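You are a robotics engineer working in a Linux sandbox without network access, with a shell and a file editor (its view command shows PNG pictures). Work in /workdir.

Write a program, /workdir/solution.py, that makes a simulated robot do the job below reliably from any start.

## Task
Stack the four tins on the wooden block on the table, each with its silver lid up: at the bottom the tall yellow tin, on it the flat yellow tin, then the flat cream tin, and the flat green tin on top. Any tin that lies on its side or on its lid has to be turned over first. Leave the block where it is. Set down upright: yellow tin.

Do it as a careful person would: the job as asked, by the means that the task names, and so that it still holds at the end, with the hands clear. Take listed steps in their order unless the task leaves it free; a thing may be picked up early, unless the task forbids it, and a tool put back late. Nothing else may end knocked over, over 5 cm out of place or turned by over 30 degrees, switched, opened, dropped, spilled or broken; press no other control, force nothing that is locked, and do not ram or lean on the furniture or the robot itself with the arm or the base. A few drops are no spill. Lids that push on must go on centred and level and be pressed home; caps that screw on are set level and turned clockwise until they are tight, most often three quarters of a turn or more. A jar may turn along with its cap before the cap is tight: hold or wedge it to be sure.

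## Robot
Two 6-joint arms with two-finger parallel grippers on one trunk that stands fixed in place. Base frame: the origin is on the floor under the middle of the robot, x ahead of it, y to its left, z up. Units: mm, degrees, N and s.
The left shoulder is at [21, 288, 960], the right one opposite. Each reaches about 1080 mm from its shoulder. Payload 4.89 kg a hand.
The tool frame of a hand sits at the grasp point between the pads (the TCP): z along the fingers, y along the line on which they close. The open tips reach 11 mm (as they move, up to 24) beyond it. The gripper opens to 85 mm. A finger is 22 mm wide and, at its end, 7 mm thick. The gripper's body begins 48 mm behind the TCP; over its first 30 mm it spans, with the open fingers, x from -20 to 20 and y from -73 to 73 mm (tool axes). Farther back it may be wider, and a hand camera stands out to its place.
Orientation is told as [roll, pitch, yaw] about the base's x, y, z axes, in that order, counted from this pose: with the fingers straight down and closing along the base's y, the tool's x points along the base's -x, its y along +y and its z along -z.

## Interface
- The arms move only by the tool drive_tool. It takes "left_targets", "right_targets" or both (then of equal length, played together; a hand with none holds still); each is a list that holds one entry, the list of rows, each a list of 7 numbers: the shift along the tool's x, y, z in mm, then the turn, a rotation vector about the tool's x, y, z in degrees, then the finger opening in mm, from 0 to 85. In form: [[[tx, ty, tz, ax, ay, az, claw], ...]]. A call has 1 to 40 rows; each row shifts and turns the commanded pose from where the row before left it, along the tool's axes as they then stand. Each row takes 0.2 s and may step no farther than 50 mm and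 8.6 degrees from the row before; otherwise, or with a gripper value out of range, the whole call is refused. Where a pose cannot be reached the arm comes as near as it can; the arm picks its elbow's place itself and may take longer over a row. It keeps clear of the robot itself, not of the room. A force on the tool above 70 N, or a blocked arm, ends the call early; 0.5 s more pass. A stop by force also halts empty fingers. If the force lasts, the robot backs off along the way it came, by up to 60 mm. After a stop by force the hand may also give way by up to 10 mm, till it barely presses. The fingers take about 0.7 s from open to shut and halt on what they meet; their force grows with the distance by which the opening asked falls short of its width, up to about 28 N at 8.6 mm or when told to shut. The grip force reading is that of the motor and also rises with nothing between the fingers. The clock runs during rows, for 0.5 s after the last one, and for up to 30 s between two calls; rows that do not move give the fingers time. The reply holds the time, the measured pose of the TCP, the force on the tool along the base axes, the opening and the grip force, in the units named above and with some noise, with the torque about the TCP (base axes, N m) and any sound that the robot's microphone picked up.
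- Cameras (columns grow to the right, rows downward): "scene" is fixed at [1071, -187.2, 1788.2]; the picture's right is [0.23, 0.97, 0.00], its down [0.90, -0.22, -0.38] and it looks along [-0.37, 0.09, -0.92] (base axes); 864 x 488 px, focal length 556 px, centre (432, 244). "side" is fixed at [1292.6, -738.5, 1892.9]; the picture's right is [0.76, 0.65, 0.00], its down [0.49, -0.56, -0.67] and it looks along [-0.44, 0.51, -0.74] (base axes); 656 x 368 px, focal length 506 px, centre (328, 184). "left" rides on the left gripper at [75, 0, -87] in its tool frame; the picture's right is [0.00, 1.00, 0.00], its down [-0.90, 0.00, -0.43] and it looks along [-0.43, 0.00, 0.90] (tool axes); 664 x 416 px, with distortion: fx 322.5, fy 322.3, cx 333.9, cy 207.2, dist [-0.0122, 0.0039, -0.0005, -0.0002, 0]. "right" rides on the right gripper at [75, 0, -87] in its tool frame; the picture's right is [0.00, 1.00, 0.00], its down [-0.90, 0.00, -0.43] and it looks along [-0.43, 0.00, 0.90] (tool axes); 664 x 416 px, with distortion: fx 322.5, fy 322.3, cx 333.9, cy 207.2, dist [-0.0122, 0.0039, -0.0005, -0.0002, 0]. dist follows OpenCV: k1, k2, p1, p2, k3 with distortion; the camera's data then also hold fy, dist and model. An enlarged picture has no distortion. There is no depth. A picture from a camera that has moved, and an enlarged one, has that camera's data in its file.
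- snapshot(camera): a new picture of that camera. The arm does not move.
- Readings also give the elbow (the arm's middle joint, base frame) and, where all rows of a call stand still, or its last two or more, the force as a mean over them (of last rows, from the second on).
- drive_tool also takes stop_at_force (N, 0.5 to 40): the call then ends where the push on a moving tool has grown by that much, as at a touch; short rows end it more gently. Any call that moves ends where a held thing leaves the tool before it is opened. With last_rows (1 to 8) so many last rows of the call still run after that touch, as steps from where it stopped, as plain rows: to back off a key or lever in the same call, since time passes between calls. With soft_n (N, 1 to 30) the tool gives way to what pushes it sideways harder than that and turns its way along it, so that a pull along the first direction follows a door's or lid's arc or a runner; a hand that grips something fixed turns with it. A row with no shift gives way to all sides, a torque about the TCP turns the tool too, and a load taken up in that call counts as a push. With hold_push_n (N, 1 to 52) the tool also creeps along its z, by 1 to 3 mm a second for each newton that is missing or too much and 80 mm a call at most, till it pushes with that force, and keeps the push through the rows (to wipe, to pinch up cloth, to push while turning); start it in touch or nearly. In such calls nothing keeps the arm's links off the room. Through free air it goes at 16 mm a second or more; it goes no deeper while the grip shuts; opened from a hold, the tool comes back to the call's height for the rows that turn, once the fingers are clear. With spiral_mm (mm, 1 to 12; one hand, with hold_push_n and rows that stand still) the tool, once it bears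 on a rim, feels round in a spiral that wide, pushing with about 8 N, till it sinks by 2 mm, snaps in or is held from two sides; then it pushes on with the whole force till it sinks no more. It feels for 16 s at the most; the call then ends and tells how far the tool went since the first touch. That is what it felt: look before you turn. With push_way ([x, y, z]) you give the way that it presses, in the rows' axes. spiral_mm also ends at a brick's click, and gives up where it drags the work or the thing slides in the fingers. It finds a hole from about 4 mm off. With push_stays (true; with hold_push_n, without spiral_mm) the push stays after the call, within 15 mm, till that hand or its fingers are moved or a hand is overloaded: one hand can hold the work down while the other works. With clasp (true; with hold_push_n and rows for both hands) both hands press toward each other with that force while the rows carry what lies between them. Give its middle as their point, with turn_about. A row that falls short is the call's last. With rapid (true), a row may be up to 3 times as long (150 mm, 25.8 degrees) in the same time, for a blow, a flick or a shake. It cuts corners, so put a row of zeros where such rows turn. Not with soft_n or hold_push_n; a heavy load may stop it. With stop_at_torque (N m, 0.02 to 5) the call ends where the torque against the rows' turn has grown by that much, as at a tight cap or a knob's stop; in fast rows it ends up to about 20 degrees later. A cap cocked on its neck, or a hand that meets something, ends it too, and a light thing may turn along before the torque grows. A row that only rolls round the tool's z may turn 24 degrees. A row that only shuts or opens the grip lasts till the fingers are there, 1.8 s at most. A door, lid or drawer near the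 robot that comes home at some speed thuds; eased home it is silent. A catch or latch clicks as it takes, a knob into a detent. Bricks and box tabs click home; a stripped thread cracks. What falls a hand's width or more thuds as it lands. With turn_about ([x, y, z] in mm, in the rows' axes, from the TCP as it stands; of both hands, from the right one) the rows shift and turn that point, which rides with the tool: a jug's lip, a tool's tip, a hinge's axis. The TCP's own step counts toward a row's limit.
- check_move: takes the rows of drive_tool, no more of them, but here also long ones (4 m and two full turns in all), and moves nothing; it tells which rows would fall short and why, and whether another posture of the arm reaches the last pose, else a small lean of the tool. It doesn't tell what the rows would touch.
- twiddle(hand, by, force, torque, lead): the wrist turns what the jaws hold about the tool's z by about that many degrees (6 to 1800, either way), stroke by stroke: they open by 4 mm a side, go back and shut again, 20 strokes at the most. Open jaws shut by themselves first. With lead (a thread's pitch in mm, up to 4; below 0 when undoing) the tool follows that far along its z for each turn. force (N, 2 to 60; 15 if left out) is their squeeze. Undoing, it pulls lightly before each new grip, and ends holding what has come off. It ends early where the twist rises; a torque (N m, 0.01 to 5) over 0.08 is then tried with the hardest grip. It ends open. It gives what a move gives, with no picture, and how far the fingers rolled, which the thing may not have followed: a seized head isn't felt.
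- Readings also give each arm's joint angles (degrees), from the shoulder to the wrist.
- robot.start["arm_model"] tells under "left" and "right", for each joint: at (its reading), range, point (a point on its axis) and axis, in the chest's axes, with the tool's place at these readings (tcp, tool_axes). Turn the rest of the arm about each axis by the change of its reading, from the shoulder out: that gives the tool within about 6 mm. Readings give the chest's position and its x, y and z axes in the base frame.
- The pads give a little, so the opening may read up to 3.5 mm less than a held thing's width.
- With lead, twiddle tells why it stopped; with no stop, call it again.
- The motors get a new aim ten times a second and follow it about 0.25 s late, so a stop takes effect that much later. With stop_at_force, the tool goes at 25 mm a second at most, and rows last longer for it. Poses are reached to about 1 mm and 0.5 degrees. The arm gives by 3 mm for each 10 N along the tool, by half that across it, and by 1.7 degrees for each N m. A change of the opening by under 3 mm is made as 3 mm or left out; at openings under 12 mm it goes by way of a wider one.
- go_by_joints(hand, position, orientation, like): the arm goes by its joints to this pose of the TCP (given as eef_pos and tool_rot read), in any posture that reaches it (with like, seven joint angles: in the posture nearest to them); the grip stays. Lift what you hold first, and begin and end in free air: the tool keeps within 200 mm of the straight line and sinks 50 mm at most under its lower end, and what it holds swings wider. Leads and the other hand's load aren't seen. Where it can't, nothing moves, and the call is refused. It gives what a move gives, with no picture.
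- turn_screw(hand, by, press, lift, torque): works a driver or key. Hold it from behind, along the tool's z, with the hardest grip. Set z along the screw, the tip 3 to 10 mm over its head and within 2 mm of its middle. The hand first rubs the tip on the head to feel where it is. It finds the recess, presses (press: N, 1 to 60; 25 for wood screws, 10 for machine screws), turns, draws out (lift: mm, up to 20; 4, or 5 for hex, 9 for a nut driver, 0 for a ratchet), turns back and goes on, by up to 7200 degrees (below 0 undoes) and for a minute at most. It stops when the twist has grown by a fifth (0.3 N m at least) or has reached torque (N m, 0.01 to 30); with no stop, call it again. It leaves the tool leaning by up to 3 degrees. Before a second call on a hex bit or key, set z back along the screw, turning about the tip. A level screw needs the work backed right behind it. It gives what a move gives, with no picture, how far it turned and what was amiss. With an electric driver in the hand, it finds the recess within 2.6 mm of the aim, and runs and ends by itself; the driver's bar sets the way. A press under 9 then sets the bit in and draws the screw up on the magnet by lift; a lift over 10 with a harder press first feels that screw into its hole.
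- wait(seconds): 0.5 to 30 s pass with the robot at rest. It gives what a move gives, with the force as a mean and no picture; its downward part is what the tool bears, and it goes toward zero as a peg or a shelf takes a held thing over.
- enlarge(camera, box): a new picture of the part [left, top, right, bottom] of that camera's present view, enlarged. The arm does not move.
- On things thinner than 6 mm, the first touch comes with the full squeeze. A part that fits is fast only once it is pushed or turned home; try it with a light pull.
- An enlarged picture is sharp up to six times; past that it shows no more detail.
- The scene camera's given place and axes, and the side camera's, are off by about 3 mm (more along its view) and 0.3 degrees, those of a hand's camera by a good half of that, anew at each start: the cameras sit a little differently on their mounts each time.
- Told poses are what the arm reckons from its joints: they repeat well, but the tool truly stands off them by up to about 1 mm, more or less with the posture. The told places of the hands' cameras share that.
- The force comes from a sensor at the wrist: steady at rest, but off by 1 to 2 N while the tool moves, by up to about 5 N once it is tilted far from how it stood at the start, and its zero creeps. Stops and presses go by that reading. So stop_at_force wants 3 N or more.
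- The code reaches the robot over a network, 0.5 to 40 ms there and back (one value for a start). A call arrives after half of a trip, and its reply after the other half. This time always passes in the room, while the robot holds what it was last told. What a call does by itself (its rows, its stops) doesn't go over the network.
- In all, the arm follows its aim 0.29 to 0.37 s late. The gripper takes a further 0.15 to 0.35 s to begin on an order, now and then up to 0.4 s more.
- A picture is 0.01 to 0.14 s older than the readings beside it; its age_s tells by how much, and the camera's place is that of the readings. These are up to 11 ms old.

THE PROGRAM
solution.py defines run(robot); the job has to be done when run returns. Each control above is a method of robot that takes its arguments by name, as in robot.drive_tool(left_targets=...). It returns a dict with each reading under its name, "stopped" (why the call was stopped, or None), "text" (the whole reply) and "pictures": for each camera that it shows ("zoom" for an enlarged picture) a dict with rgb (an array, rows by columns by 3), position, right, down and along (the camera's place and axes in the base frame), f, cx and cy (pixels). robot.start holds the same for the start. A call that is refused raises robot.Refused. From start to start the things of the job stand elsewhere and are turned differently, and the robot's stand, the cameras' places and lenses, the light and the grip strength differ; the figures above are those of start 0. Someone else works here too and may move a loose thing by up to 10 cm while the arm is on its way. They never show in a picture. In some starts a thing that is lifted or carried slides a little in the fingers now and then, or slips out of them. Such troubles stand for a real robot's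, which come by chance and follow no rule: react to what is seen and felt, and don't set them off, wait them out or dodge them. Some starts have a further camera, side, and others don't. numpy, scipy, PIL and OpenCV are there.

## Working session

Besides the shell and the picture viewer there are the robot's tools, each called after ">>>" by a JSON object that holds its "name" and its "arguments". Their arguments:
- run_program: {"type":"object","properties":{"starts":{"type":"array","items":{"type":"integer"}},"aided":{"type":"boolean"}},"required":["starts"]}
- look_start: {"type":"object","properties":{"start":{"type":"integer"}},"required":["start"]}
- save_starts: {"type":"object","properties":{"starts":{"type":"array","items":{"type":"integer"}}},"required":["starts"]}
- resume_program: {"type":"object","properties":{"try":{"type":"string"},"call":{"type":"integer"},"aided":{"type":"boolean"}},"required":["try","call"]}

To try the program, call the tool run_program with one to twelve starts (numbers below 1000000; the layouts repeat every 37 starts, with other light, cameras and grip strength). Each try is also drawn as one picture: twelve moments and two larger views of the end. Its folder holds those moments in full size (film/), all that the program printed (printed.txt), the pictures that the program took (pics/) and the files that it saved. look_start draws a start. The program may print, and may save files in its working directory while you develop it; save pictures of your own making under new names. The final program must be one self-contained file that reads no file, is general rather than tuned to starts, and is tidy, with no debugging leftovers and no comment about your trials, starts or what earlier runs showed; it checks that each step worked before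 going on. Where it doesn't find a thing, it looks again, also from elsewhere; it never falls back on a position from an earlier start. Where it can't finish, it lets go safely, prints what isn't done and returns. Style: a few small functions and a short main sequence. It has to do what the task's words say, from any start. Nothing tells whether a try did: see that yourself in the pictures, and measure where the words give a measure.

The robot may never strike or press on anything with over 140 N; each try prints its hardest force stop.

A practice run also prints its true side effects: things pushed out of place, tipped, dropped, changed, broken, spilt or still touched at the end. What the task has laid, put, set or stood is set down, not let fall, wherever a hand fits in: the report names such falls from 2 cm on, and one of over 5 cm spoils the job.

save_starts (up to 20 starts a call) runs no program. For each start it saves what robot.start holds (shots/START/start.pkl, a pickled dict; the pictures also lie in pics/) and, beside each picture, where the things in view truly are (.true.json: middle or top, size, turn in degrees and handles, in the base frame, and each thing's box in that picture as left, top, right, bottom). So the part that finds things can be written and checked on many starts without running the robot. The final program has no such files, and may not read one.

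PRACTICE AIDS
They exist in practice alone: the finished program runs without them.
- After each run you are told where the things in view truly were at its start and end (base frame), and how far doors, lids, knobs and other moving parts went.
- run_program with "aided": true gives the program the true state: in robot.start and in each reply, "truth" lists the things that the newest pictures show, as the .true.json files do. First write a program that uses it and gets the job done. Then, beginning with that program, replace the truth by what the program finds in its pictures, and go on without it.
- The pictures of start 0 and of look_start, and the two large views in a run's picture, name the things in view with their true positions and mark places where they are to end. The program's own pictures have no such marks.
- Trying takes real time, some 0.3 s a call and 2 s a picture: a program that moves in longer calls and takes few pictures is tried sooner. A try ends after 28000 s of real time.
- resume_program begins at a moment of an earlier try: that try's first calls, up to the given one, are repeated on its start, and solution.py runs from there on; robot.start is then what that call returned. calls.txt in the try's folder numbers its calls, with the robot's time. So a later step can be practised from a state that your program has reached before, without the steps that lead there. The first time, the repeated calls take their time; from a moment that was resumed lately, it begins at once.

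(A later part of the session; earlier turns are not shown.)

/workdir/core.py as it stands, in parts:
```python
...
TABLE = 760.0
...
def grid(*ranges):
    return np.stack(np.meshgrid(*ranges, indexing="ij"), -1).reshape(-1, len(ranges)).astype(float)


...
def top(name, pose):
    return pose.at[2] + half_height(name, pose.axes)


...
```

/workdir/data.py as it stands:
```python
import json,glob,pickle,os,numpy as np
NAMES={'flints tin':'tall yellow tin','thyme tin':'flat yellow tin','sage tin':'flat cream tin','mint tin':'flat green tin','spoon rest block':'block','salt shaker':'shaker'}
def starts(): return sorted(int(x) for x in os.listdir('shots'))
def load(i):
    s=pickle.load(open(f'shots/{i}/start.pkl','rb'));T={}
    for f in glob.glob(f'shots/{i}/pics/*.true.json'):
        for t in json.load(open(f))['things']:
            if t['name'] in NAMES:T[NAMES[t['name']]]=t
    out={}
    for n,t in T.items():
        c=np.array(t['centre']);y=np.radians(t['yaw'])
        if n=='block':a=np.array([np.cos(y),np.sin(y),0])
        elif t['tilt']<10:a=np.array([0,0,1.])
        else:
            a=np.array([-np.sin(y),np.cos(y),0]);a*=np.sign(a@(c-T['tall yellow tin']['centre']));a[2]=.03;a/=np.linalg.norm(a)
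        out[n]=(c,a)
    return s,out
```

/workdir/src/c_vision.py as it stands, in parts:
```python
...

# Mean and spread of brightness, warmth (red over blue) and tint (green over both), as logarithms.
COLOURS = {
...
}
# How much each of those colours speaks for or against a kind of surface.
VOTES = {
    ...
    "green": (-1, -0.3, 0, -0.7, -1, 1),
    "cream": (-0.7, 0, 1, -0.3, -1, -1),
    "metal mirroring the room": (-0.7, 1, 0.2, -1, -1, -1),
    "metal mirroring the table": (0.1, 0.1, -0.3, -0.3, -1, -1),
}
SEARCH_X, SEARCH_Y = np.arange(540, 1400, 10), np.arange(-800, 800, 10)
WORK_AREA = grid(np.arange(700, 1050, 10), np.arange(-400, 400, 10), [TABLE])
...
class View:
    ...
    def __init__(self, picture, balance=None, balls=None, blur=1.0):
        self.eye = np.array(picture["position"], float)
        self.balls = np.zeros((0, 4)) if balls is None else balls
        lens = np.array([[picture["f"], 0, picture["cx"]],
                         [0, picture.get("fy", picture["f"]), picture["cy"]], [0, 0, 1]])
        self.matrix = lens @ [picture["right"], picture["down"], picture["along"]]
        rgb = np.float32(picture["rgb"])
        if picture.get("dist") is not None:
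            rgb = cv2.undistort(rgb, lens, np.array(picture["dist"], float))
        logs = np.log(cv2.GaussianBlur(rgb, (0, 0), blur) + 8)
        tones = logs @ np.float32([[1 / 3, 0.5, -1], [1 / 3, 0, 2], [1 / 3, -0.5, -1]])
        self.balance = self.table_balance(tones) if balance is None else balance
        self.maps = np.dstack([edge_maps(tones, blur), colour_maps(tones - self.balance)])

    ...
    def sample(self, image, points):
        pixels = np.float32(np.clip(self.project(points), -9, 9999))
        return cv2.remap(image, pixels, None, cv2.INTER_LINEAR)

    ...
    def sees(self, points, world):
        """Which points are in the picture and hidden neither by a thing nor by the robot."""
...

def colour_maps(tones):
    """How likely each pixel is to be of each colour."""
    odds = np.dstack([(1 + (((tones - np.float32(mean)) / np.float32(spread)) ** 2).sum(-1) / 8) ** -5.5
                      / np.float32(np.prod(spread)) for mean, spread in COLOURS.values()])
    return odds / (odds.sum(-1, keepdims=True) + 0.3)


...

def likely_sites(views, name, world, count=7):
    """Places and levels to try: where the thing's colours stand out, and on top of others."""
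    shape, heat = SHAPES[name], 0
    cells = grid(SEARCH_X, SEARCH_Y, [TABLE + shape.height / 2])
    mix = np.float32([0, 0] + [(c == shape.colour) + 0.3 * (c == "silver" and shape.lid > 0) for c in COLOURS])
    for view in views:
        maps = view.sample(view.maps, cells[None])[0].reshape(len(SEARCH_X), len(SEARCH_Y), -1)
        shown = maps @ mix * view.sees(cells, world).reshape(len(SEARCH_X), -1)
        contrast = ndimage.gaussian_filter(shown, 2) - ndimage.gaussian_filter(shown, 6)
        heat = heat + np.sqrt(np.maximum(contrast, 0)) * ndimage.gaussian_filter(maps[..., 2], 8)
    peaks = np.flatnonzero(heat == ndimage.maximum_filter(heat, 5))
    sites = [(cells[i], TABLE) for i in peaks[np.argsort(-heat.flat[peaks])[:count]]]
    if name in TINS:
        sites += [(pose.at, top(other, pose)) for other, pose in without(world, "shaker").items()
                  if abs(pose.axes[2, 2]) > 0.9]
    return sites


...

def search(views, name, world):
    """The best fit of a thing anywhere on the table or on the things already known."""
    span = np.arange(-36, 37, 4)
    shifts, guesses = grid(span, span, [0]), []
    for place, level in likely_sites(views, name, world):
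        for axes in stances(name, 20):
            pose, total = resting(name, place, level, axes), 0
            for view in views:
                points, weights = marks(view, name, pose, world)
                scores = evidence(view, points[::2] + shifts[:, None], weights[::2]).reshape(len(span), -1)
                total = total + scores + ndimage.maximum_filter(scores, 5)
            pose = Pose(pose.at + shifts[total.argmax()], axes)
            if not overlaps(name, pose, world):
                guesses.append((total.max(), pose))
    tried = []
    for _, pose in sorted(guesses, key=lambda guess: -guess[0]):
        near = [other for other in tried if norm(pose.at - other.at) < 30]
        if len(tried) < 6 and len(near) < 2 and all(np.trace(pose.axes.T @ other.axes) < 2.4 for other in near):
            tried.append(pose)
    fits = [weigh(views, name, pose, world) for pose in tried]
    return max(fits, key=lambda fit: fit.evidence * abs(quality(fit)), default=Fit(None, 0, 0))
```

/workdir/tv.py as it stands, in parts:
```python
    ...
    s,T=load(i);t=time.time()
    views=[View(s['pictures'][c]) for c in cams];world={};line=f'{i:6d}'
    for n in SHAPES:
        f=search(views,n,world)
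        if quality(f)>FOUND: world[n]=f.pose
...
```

View /workdir/v/a.png

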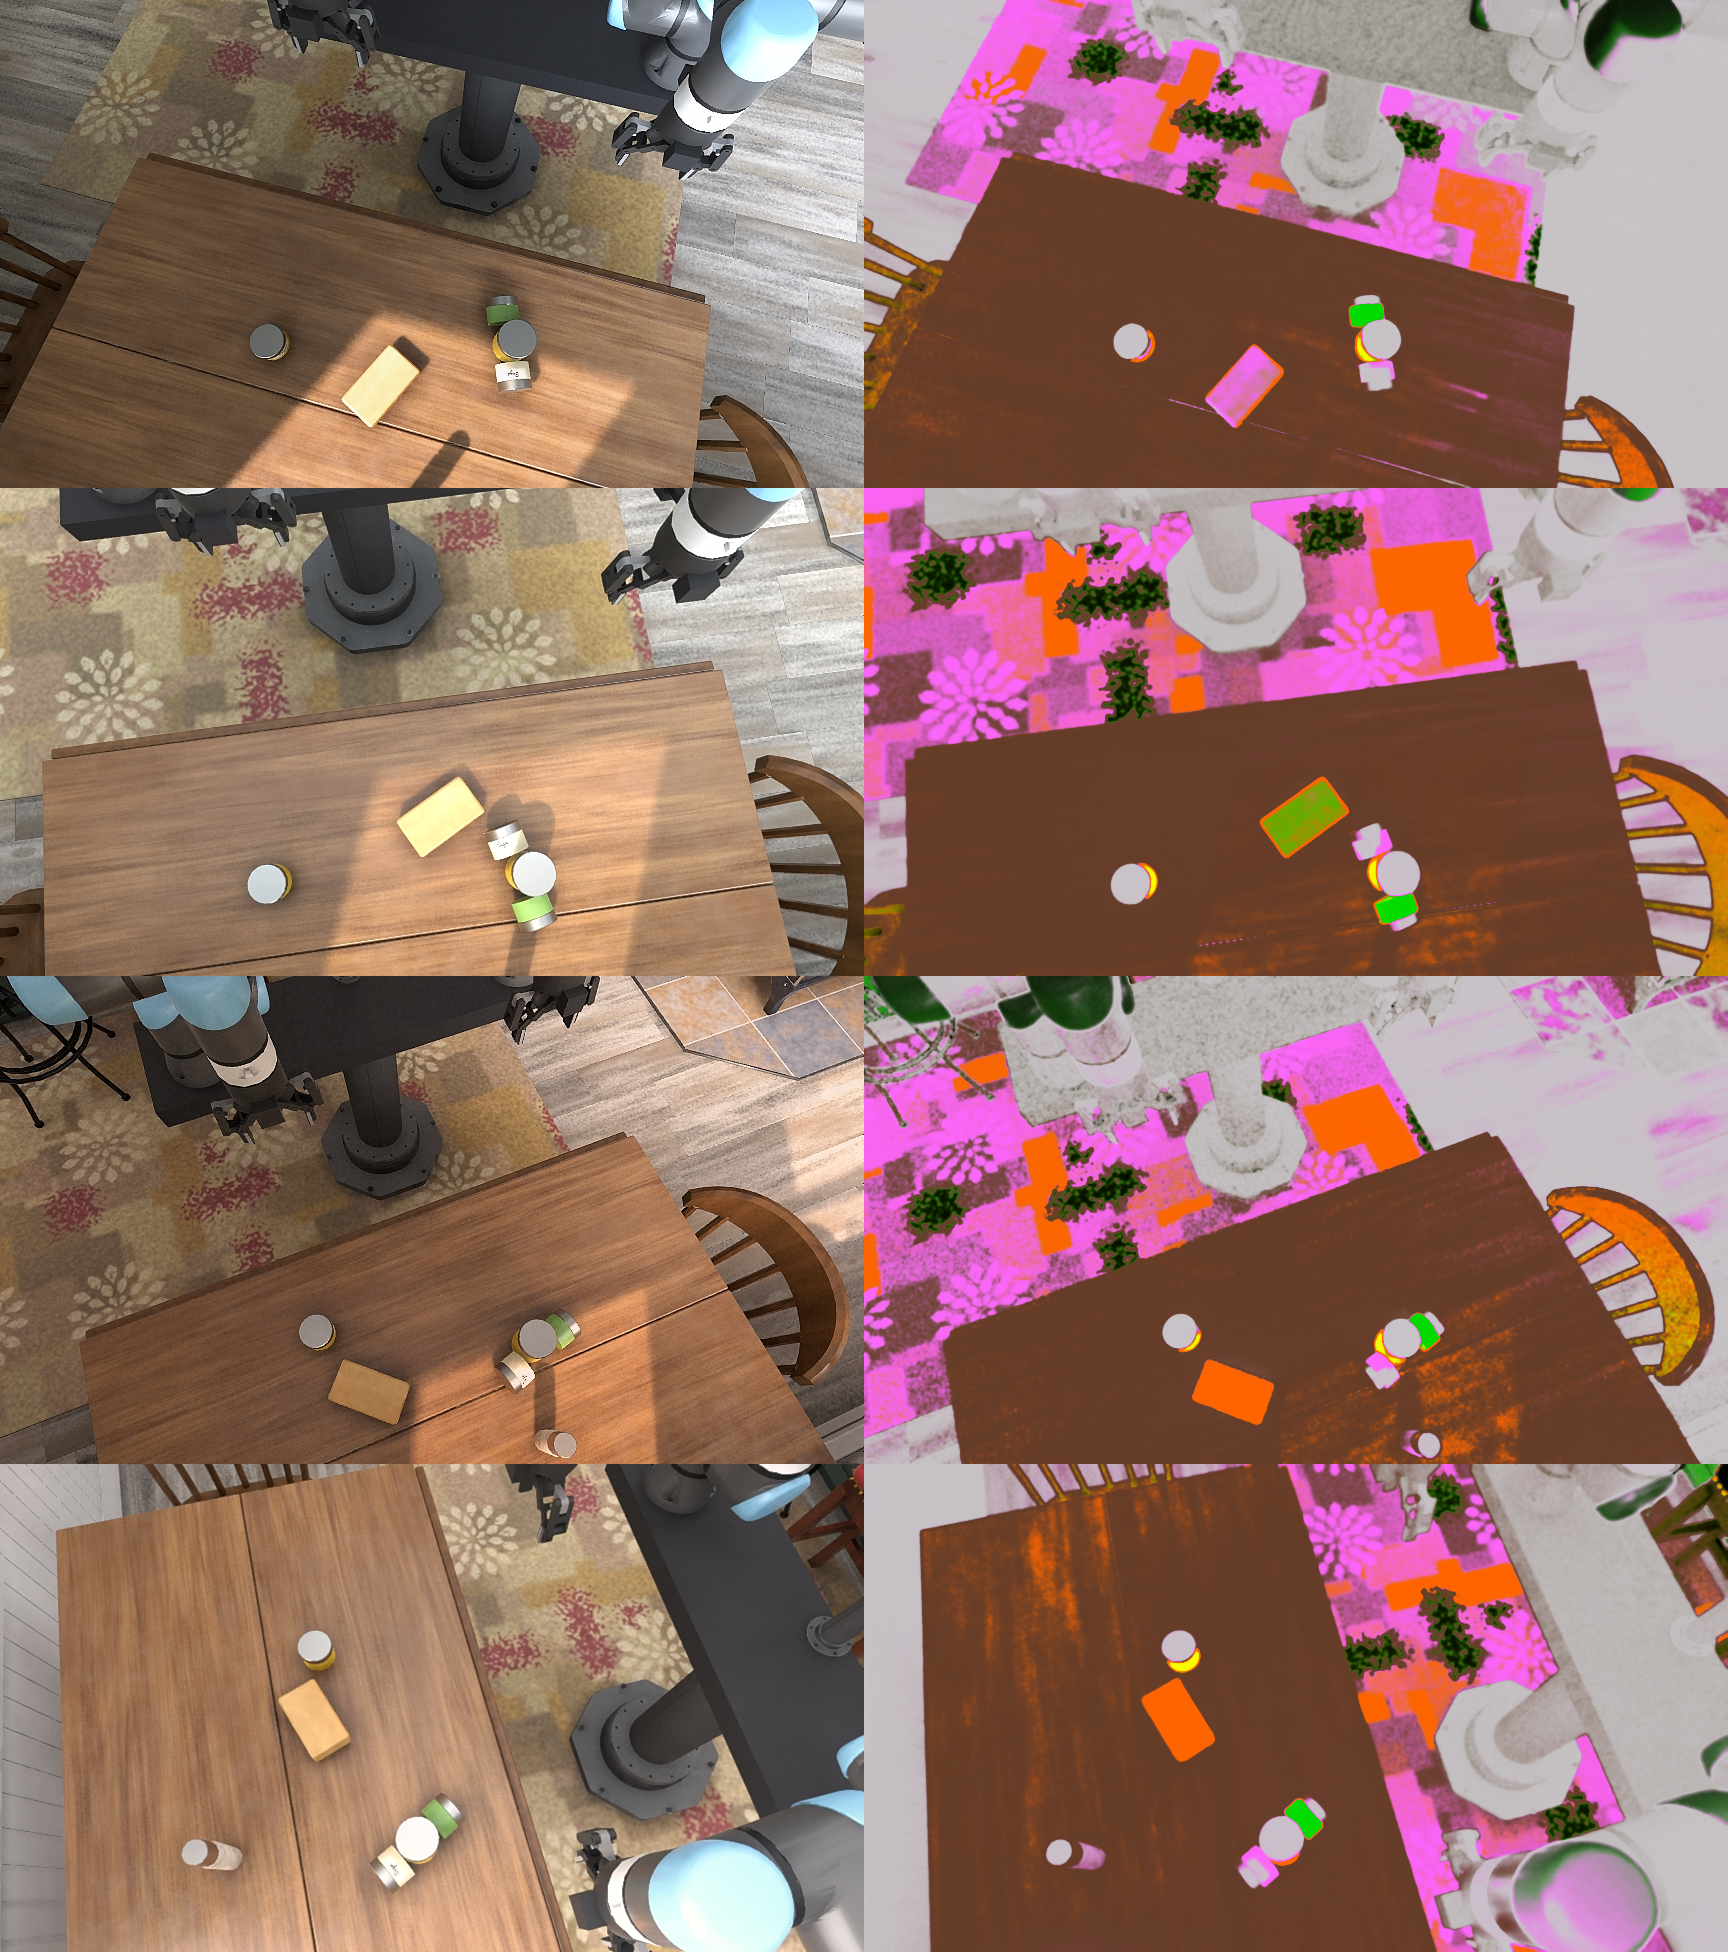

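```bash
cd /workdir; python3 - <<'E'
s=open('src/c_vision.py').read()
a=s.index('# Mean and spread');b=s.index('# How much each')
s=s[:a]+'''# Brightness, warmth (red over blue) and tint (green over both) as logarithms:
# their mean, their mean where the picture burns out, and their spread.
COLOURS = {
    "wood": ((0.0, 0.21, 0.0), (0.45, 0.17, -0.02), (0.45, 0.08, 0.04)),
    "silver": ((0.3, 0.0, 0.03), (0.6, 0.0, 0.02), (0.45, 0.04, 0.04)),
    "cream": ((0.45, 0.08, 0.09), (0.7, 0.03, 0.05), (0.35, 0.05, 0.04)),
    "tan": ((0.2, 0.29, 0.19), (0.55, 0.2, 0.23), (0.35, 0.06, 0.06)),
    "yellow": ((-0.15, 0.58, 0.8), (0.3, 0.45, 0.7), (0.5, 0.17, 0.28)),
    "green": ((0.1, 0.11, 0.68), (0.5, 0.12, 0.55), (0.5, 0.09, 0.2)),
}
'''+s[b:]
s=s.replace('''    "cream": (-0.7, 0, 1, -0.3, -1, -1),
    "metal mirroring the room": (-0.7, 1, 0.2, -1, -1, -1),
    "metal mirroring the table": (0.1, 0.1, -0.3, -0.3, -1, -1),''','''    "cream": (-0.7, 0.3, 1, -0.3, -1, -1),
    "metal mirroring the room": (-0.7, 1, 0.1, -1, -1, -1),
    "metal mirroring the table": (0.2, 0.1, -0.5, -0.3, -1, -1),''')
s=s.replace("colour_maps(tones - self.balance)])","colour_maps(tones - self.balance, burnt)])")
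s=s.replace('''        self.balance = self.table''','''        burnt = np.clip((np.exp(logs.max(-1, keepdims=True)) - 235) / 25, 0, 1)
        self.balance = self.table''')
a=s.index('def colour_maps');b=s.index('@cache')
s=s[:a]+'''def colour_maps(tones, burnt):
    """How likely each pixel is to be of each colour."""
    odds = []
    for mean, bright, spread in np.float32(list(COLOURS.values())):
        misfit = (((tones - mean - burnt * (bright - mean)) / spread) ** 2).sum(-1)
        odds.append((1 + misfit / 8) ** -5.5 / spread.prod())
    return np.dstack(odds) / (sum(odds)[..., None] + 0.3)


def table_margins(views):
    """For each cell of the search grid, how far it lies inside the table top."""
    cells = grid(SEARCH_X, SEARCH_Y, [TABLE])
    seen = np.array([view.sees(cells, {}) for view in views])
    wood = np.array([view.sample(view.maps[..., 2], cells[None])[0] for view in views])
    mask = ((wood * seen).sum(0) > 0.6 * seen.sum(0)).reshape(len(SEARCH_X), -1)
    parts, _ = ndimage.label(ndimage.binary_opening(mask, iterations=6))
    largest = parts == np.bincount(parts[parts > 0], minlength=1).argmax()
    hull = cv2.fillConvexPoly(np.zeros(mask.shape, np.uint8), cv2.convexHull(cv2.findNonZero(np.uint8(largest))), 1)
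    return 10 * ndimage.distance_transform_edt(hull).ravel()


'''+s[b:]
s=s.replace("def likely_sites(views, name, world, count=7):","def likely_sites(views, name, world, margins, count=6):")
a=s.index('        maps = view.sample(view.maps, cells');b=s.index('    sites = [(cells')
s=s[:a]+'''        shown = view.sample(view.maps @ mix, cells[None])[0] * view.sees(cells, world) * (margins > 0)
        shown = shown.reshape(len(SEARCH_X), -1)
        heat = heat + np.sqrt(np.maximum(ndimage.gaussian_filter(shown, 2) - ndimage.gaussian_filter(shown, 6), 0))
    peaks = np.flatnonzero((heat == ndimage.maximum_filter(heat, 5)).ravel() & (margins > 20))
'''+s[b:]
s=s.replace("def search(views, name, world):","def search(views, name, world, margins):").replace("in likely_sites(views, name, world):","in likely_sites(views, name, world, margins):")
s=s.replace("np.arange(540, 1400, 10), np.arange(-800, 800, 10)","np.arange(500, 1400, 10), np.arange(-850, 850, 10)")
open('src/c_vision.py','w').write(s)
s=open('tv.py').read()
s=s.replace("world={};","world={};M=table_margins(views);").replace("search(views,n,world)","search(views,n,world,M)").replace("line=f'{i:6d}'","line=f'{i:6d} x0={SEARCH_X[(M.reshape(len(SEARCH_X),-1)>0).any(1)][0]}'")
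open('tv.py','w').write(s)
E
cat > st.py <<'E'
import sys,re,numpy as np
for f in sys.argv[1:]:
    L=open(f).read().splitlines();print(f,len(L))
    Q=np.array([[float(x) for x in re.findall(r'q(-?[\d.]+)',l)] for l in L]);print(' q min',Q.min(0),'p5',np.percentile(Q,5,axis=0).round(2),'shaker found',sum(bool(re.search(r'q0\.[3-9]\d \[1[12]',l)) for l in L))
    for l in L:
        if 'BAD' in l or not re.search(r'q0\.[3-9]\d \[1[12]',l) and '-s' in f: print(l)
E
export OMP_NUM_THREADS=1; (python3 tv.py scene,side > o1-s.txt &  python3 tv.py scene > o2.txt; wait); python3 st.py o1-s.txt o2.txt; cut -c1-14 o2.txt | tr '\n' ' '
```

```text
o1-s.txt 80
 q min [-0.14  0.28  0.4   0.13  0.16  0.11] p5 [0.76 0.53 0.61 0.53 0.6  0.16] shaker found 23
     0 x0=600 | blk q0.82  4.0   0 | yel q0.54  5.6   0 | yel q0.73  4.5   0 | cre q0.48  5.7   2 | gre q0.46  6.0   3 | q0.18 [ 583.5 -713.9  840. ] 5s
     1 x0=580 | blk q0.79  4.0   0 | yel q0.53  6.0   0 | yel q0.66  4.4   0 | cre q0.63  4.4   3 | gre q0.66  4.0   2 | q0.25 [560.3 258.4 840. ] 5s
     2 x0=610 | blk q0.85  2.3   0 | yel q0.67  2.7   0 | yel q0.70  2.5   0 | cre q0.60  2.6   4 | gre q0.69  2.4   2 | q0.38 [ 683.8 -692.9  840. ] 5s
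     3 x0=570 | blk q0.83  1.7   0 | yel q0.65  2.2   0 | yel q0.65  3.2   0 | cre q0.58  3.1   2 | gre q0.64  1.9   2 | q0.25 [574.7 404.5 840. ] 5s
     5 x0=590 | blk q0.83  1.3   0 | yel q0.72  1.7   0 | yel q0.73  1.7   0 | cre q0.61  2.9   2 | gre q0.71  2.1   2 | q0.25 [ 584. -404.  840.] 5s
     6 x0=580 | blk q0.80  1.3   0 | yel q0.71  1.8   0 | yel q0.42 471.9  90 BAD | cre q0.13 129.7 178 BAD | gre q0.71  1.0   2 | q0.20 [765.6 647.8 840. ] 5s
     7 x0=570 | blk q0.80  3.7   1 | yel q0.52  2.1   0 | yel q0.68  3.6   0 | cre q0.60  3.0   2 | gre q0.65  1.8   2 | q0.31 [ 569.1 -466.6  840. ] 5s
     8 x0=570 | blk q0.83  6.4   0 | yel q0.71  4.3   0 | yel q0.70  6.4   0 | cre q0.65  3.1   2 | gre q0.68  4.3   2 | q0.16 [551.7  48.4 840. ] 5s
     9 x0=580 | blk q0.81  1.7   0 | yel q0.70  0.6   0 | yel q0.70  2.3   0 | cre q0.62  2.5   2 | gre q0.68  0.9   3 | q0.16 [ 563.7 -442.7  840. ] 5s
    10 x0=560 | blk q0.82  3.3   1 | yel q0.62  2.9   0 | yel q0.69  3.3   0 | cre q0.63  1.4   2 | gre q0.64  0.3   2 | q0.17 [608.9  40.9 840. ] 5s
    11 x0=560 | blk q0.82  2.3   0 | yel q0.72  2.0   0 | yel q0.73  2.3   0 | cre q0.59  3.5   2 | gre q0.68  1.1   2 | q0.26 [745.2 701.  840. ] 5s
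    12 x0=590 | blk q0.83  3.9   0 | yel q0.73  3.3   0 | yel q0.71  5.1   0 | cre q0.67  3.0   2 | gre q0.68  3.2   3 | q0.20 [ 808.9 -644.1  840. ] 5s
    14 x0=620 | blk q0.86  8.2   1 | yel q0.63  6.1   0 | yel q0.73  9.2   0 | cre q0.61  7.2   3 | gre q0.69  9.4   2 | q0.22 [795.5 687.5 840. ] 5s
    15 x0=580 | blk q0.83  2.7   0 | yel q0.70  2.1   0 | yel q0.69  2.8   0 | cre q0.57  3.8   2 | gre q0.69  2.1   2 | q0.28 [ 577.9 -466.6  840. ] 5s
    17 x0=600 | blk q0.83  1.5   0 | yel q0.68  0.4   0 | yel q0.64  2.1   0 | cre q0.58  1.1   2 | gre q0.66  0.8   2 | q0.24 [578.9 -41.6 840. ] 5s
    18 x0=600 | blk q0.80  8.1   0 | yel q0.74  3.4   0 | yel q0.63  7.9   0 | cre q0.65  4.1   2 | gre q0.71  6.2   2 | q0.35 [1059.3 -763.2  840. ] 5s
    19 x0=640 | blk q0.84  4.5   0 | yel q0.56  3.7   0 | yel q0.72  2.8   0 | cre q0.59  7.7   2 | gre q0.64  6.2   3 | q0.24 [751.8 590.8 840. ] 5s
    38 x0=580 | blk q0.80  2.7   0 | yel q0.66  4.1   0 | yel q0.67  2.2   0 | cre q0.63  3.9   3 | gre q0.67  5.3   2 | q0.16 [ 552.4 -445.5  840. ] 5s
    39 x0=610 | blk q0.84  2.8   0 | yel q0.78  2.6   0 | yel q0.68  2.9   0 | cre q0.69  1.8   5 | gre q0.73  3.5   2 | q0.37 [ 596.7 -497.4  840. ] 5s
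    40 x0=590 | blk q0.81  2.9   0 | yel q0.63  2.3   0 | yel q0.60  2.8   0 | cre q0.59  3.5   2 | gre q0.60  4.2   3 | q0.13 [ 569.2 -381.9  840. ] 5s
    41 x0=610 | blk q0.84  2.6   0 | yel q0.65  2.8   0 | yel q0.69  2.7   0 | cre q0.65  2.3   2 | gre q0.72  4.8   2 | q0.18 [593.2 329.6 840. ] 5s
    42 x0=590 | blk q0.82  5.8   0 | yel q0.62  5.4   0 | yel q0.70  6.9   0 | cre q0.58  3.4   2 | gre q0.66  6.8   2 | q0.23 [576.8 479.  840. ] 5s
    46 x0=580 | blk q0.82  3.6   1 | yel q0.76  3.9   0 | yel q0.74  1.9   0 | cre q0.66  3.8   2 | gre q0.73  3.0   2 | q0.20 [ 567.8 -192.9  840. ] 5s
    47 x0=600 | blk q0.83  5.8   0 | yel q0.70  3.9   0 | yel q0.73  5.6   0 | cre q0.65  5.4   2 | gre q0.70  3.4   2 | q0.37 [904.4 600.  840. ] 5s
    48 x0=570 | blk q0.80  1.4   1 | yel q0.71  3.2   0 | yel q0.73  1.8   0 | cre q0.62  1.7   2 | gre q0.68  3.3   2 | q0.24 [669.7 692.6 840. ] 5s
    49 x0=580 | blk q0.82  4.8   0 | yel q0.66  2.5   0 | yel q0.64  2.8   0 | cre q0.57  4.2   2 | gre q0.64  4.3   2 | q0.17 [744.9 698.  840. ] 5s
    52 x0=590 | blk q0.83  6.4   0 | yel q0.68  5.4   0 | yel q0.72  4.3   0 | cre q0.56  5.4   2 | gre q0.68  6.4   2 | q0.18 [ 838.7 -638.9  840. ] 5s
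    54 x0=600 | blk q0.82  3.1   1 | yel q0.67  2.8   0 | yel q0.61  1.9   0 | cre q0.57  2.6   2 | gre q0.64  3.2   2 | q0.16 [ 831.8 -650.7  840. ] 5s
    56 x0=590 | blk q0.82  4.1   0 | yel q0.62  4.8   0 | yel q0.71  3.4   0 | cre q0.55  6.4   2 | gre q0.68  4.1   2 | q0.27 [812.  594.2 840. ] 4s
   370 x0=580 | blk q0.81  5.1   0 | yel q0.55  7.1   0 | yel q0.65  7.7   0 | cre q0.57  7.4   2 | gre q0.65  4.5   2 | q0.24 [554.8  70.8 840. ] 5s
   371 x0=580 | blk q0.80  5.7   0 | yel q0.53  5.4   0 | yel q0.64  4.8   0 | cre q0.63  7.6   3 | gre q0.66  3.7   2 | q0.23 [722.4 700.1 840. ] 4s
   372 x0=610 | blk q0.84  3.3   0 | yel q0.65  3.6   0 | yel q0.74  3.5   0 | cre q0.64  4.1   4 | gre q0.67  4.8   2 | q0.33 [783.1 640.  840. ] 4s
   373 x0=580 | blk q0.51  3.9   0 | yel q0.70  1.1   0 | yel q0.60  3.2   0 | cre q0.59  2.0   2 | gre q0.72  2.2   2 | q0.20 [ 666.7 -742.1  840. ] 5s
   374 x0=610 | blk q0.82  2.3   0 | yel q0.67  3.4   0 | yel q0.74  2.4   0 | cre q0.59  3.1   2 | gre q0.71  1.5   2 | q0.26 [604.1  30.3 840. ] 4s
   379 x0=580 | blk q-0.14 653.8  35 BAD | yel q0.28 418.0   0 BAD | yel q0.71  3.2   0 | cre q0.33 868.1 140 BAD | gre q0.16 182.3  88 BAD | q0.50 [1131.3   26.8  840. ] 3s
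   380 x0=590 | blk q0.81  4.0   1 | yel q0.75  3.3   0 | yel q0.74  3.8   0 | cre q0.69  3.8   2 | gre q0.71  3.8   2 | q0.29 [ 788.5 -740.7  840. ] 5s
   382 x0=590 | blk q0.83  4.3   0 | yel q0.73  4.0   0 | yel q0.70  4.1   0 | cre q0.64  5.9   2 | gre q0.66  6.0   2 | q0.28 [776.3 696.  840. ] 5s
   384 x0=580 | blk q0.83  5.9   0 | yel q0.65  8.6   0 | yel q0.74  5.4   0 | cre q0.64  7.8   3 | gre q0.63  7.8   2 | q0.21 [604.4 297.9 840. ] 5s
   386 x0=590 | blk q0.76  1.5   0 | yel q0.64  0.9   0 | yel q0.71  1.8   0 | cre q0.64  3.1   3 | gre q0.72  1.1   2 | q0.28 [560.6  61.9 840. ] 5s
   387 x0=610 | blk q0.83  3.9   0 | yel q0.70  3.0   0 | yel q0.66  5.1   0 | cre q0.56  1.4   2 | gre q0.65  4.0   2 | q0.25 [580.2 -71.4 840. ] 5s
   388 x0=600 | blk q0.85  4.1   0 | yel q0.71  4.5   0 | yel q0.67  3.8   0 | cre q0.63  5.2   2 | gre q0.68  4.7   2 | q0.28 [ 582.9 -608.2  840. ] 5s
 37000 x0=590 | blk q0.82  4.8   0 | yel q0.61  4.0   0 | yel q0.65  4.8   0 | cre q0.66  3.2   4 | gre q0.71  3.9   2 | q0.24 [ 581.6 -598.9  840. ] 5s
 37002 x0=600 | blk q0.85  3.2   0 | yel q0.56  3.2   0 | yel q0.69  4.0   0 | cre q0.63  1.4   4 | gre q0.69  2.8   2 | q0.27 [1339.5  125.3  840. ] 4s
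 37003 x0=580 | blk q0.85  2.1   0 | yel q0.70  1.2   0 | yel q0.71  1.9   0 | cre q0.64  2.7   2 | gre q0.70  2.9   2 | q0.25 [765.4 596.7 840. ] 5s
 37004 x0=600 | blk q0.82  2.6   0 | yel q0.59  3.2   0 | yel q0.66  3.9   0 | cre q0.59  3.8   4 | gre q0.72  3.6   2 | q0.20 [ 816.1 -854.   840. ] 5s
 37005 x0=580 | blk q0.84  2.3   0 | yel q0.66  1.6   0 | yel q0.74  2.5   0 | cre q0.66  2.5   3 | gre q0.68  2.0   2 | q0.30 [582.5 387.5 840. ] 5s
 37006 x0=580 | blk q0.85  2.2   0 | yel q0.61  3.1   0 | yel q0.66  3.1   0 | cre q0.63  2.0   2 | gre q0.68  2.7   2 | q0.19 [1234.6  -89.2  840. ] 5s
 37007 x0=520 | blk q0.84  2.8   0 | yel q0.68  5.2   0 | yel q0.72  1.8   0 | cre q0.60  4.6   2 | gre q0.64  5.6   2 | q0.23 [551.1 250.3 840. ] 4s
 37008 x0=570 | blk q0.80  2.9   0 | yel q0.76  3.4   0 | yel q0.68  2.9   0 | cre q0.59  3.4   2 | gre q0.71  4.5   2 | q0.25 [ 549.3 -521.6  840. ] 5s
 37009 x0=590 | blk q0.78  2.2   0 | yel q0.66  3.1   0 | yel q0.40 369.6  90 BAD | cre q0.23 507.7 149 BAD | gre q0.66  2.6   2 | q0.14 [ 571.6 -107.2  840. ] 5s
 37010 x0=600 | blk q0.80  8.1   0 | yel q0.55  8.9   0 | yel q0.66  7.0   0 | cre q0.58  9.0   2 | gre q0.57 11.0   2 | q0.21 [774.6 583.2 840. ] 5s
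 37011 x0=550 | blk q0.82  2.3   0 | yel q0.71  2.6   0 | yel q0.75  3.8   0 | cre q0.64  3.2   2 | gre q0.72  3.4   2 | q0.11 [556.2 266.7 840. ] 5s
 37012 x0=590 | blk q0.74  6.9   0 | yel q0.72  7.7   0 | yel q0.73  6.7   0 | cre q0.55  8.8   2 | gre q0.65  8.3   3 | q0.23 [776.9 693.4 840. ] 5s
 37014 x0=620 | blk q0.83  5.6   1 | yel q0.60  4.8   0 | yel q0.68  5.6   0 | cre q0.63  4.5   3 | gre q0.68  3.3   2 | q0.20 [ 852.2 -638.5  840. ] 4s
 37015 x0=580 | blk q0.86  1.6   0 | yel q0.65  0.9   0 | yel q0.71  2.2   0 | cre q0.60  1.9   3 | gre q0.67  1.4   2 | q0.25 [ 827.4 -640.2  840. ] 5s
 37017 x0=610 | blk q0.83  0.5   0 | yel q0.74  1.1   0 | yel q0.73  0.7   0 | cre q0.61  1.6   2 | gre q0.69  1.5   2 | q0.21 [842.6 701.4 840. ] 4s
 37018 x0=600 | blk q0.82  1.6   0 | yel q0.70  1.9   0 | yel q0.66  1.7   0 | cre q0.59  2.8   2 | gre q0.68  1.3   2 | q0.21 [599.8 388.5 840. ] 5s
 37019 x0=630 | blk q0.82  5.9   0 | yel q0.69  4.8   0 | yel q0.66  7.2   0 | cre q0.59  6.8   2 | gre q0.69  4.3   2 | q0.28 [ 601.4 -485.   840. ] 5s
o2.txt 0Traceback (most recent call last):
  File "/workdir/tv.py", line 5, in <module>
    np.set_printoptions(precision=1,suppress=True,linewidth=200)
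    ^^
NameError: name 'np' is not defined
Traceback (most recent call last):
  File "/workdir/st.py", line 4, in <module>
    Q=np.array([[float(x) for x in re.findall(r'q(-?[\d.]+)',l)] for l in L]);print(' q min',Q.min(0),'p5',np.percentile(Q,5,axis=0).round(2),'shaker found',sum(bool(re.search(r'q0\.[3-9]\d \[1[12]',l)) for l in L))
                                                                                             ~~~~~^^^
ValueError: zero-size array to reduction operation minimum which has no identity
```

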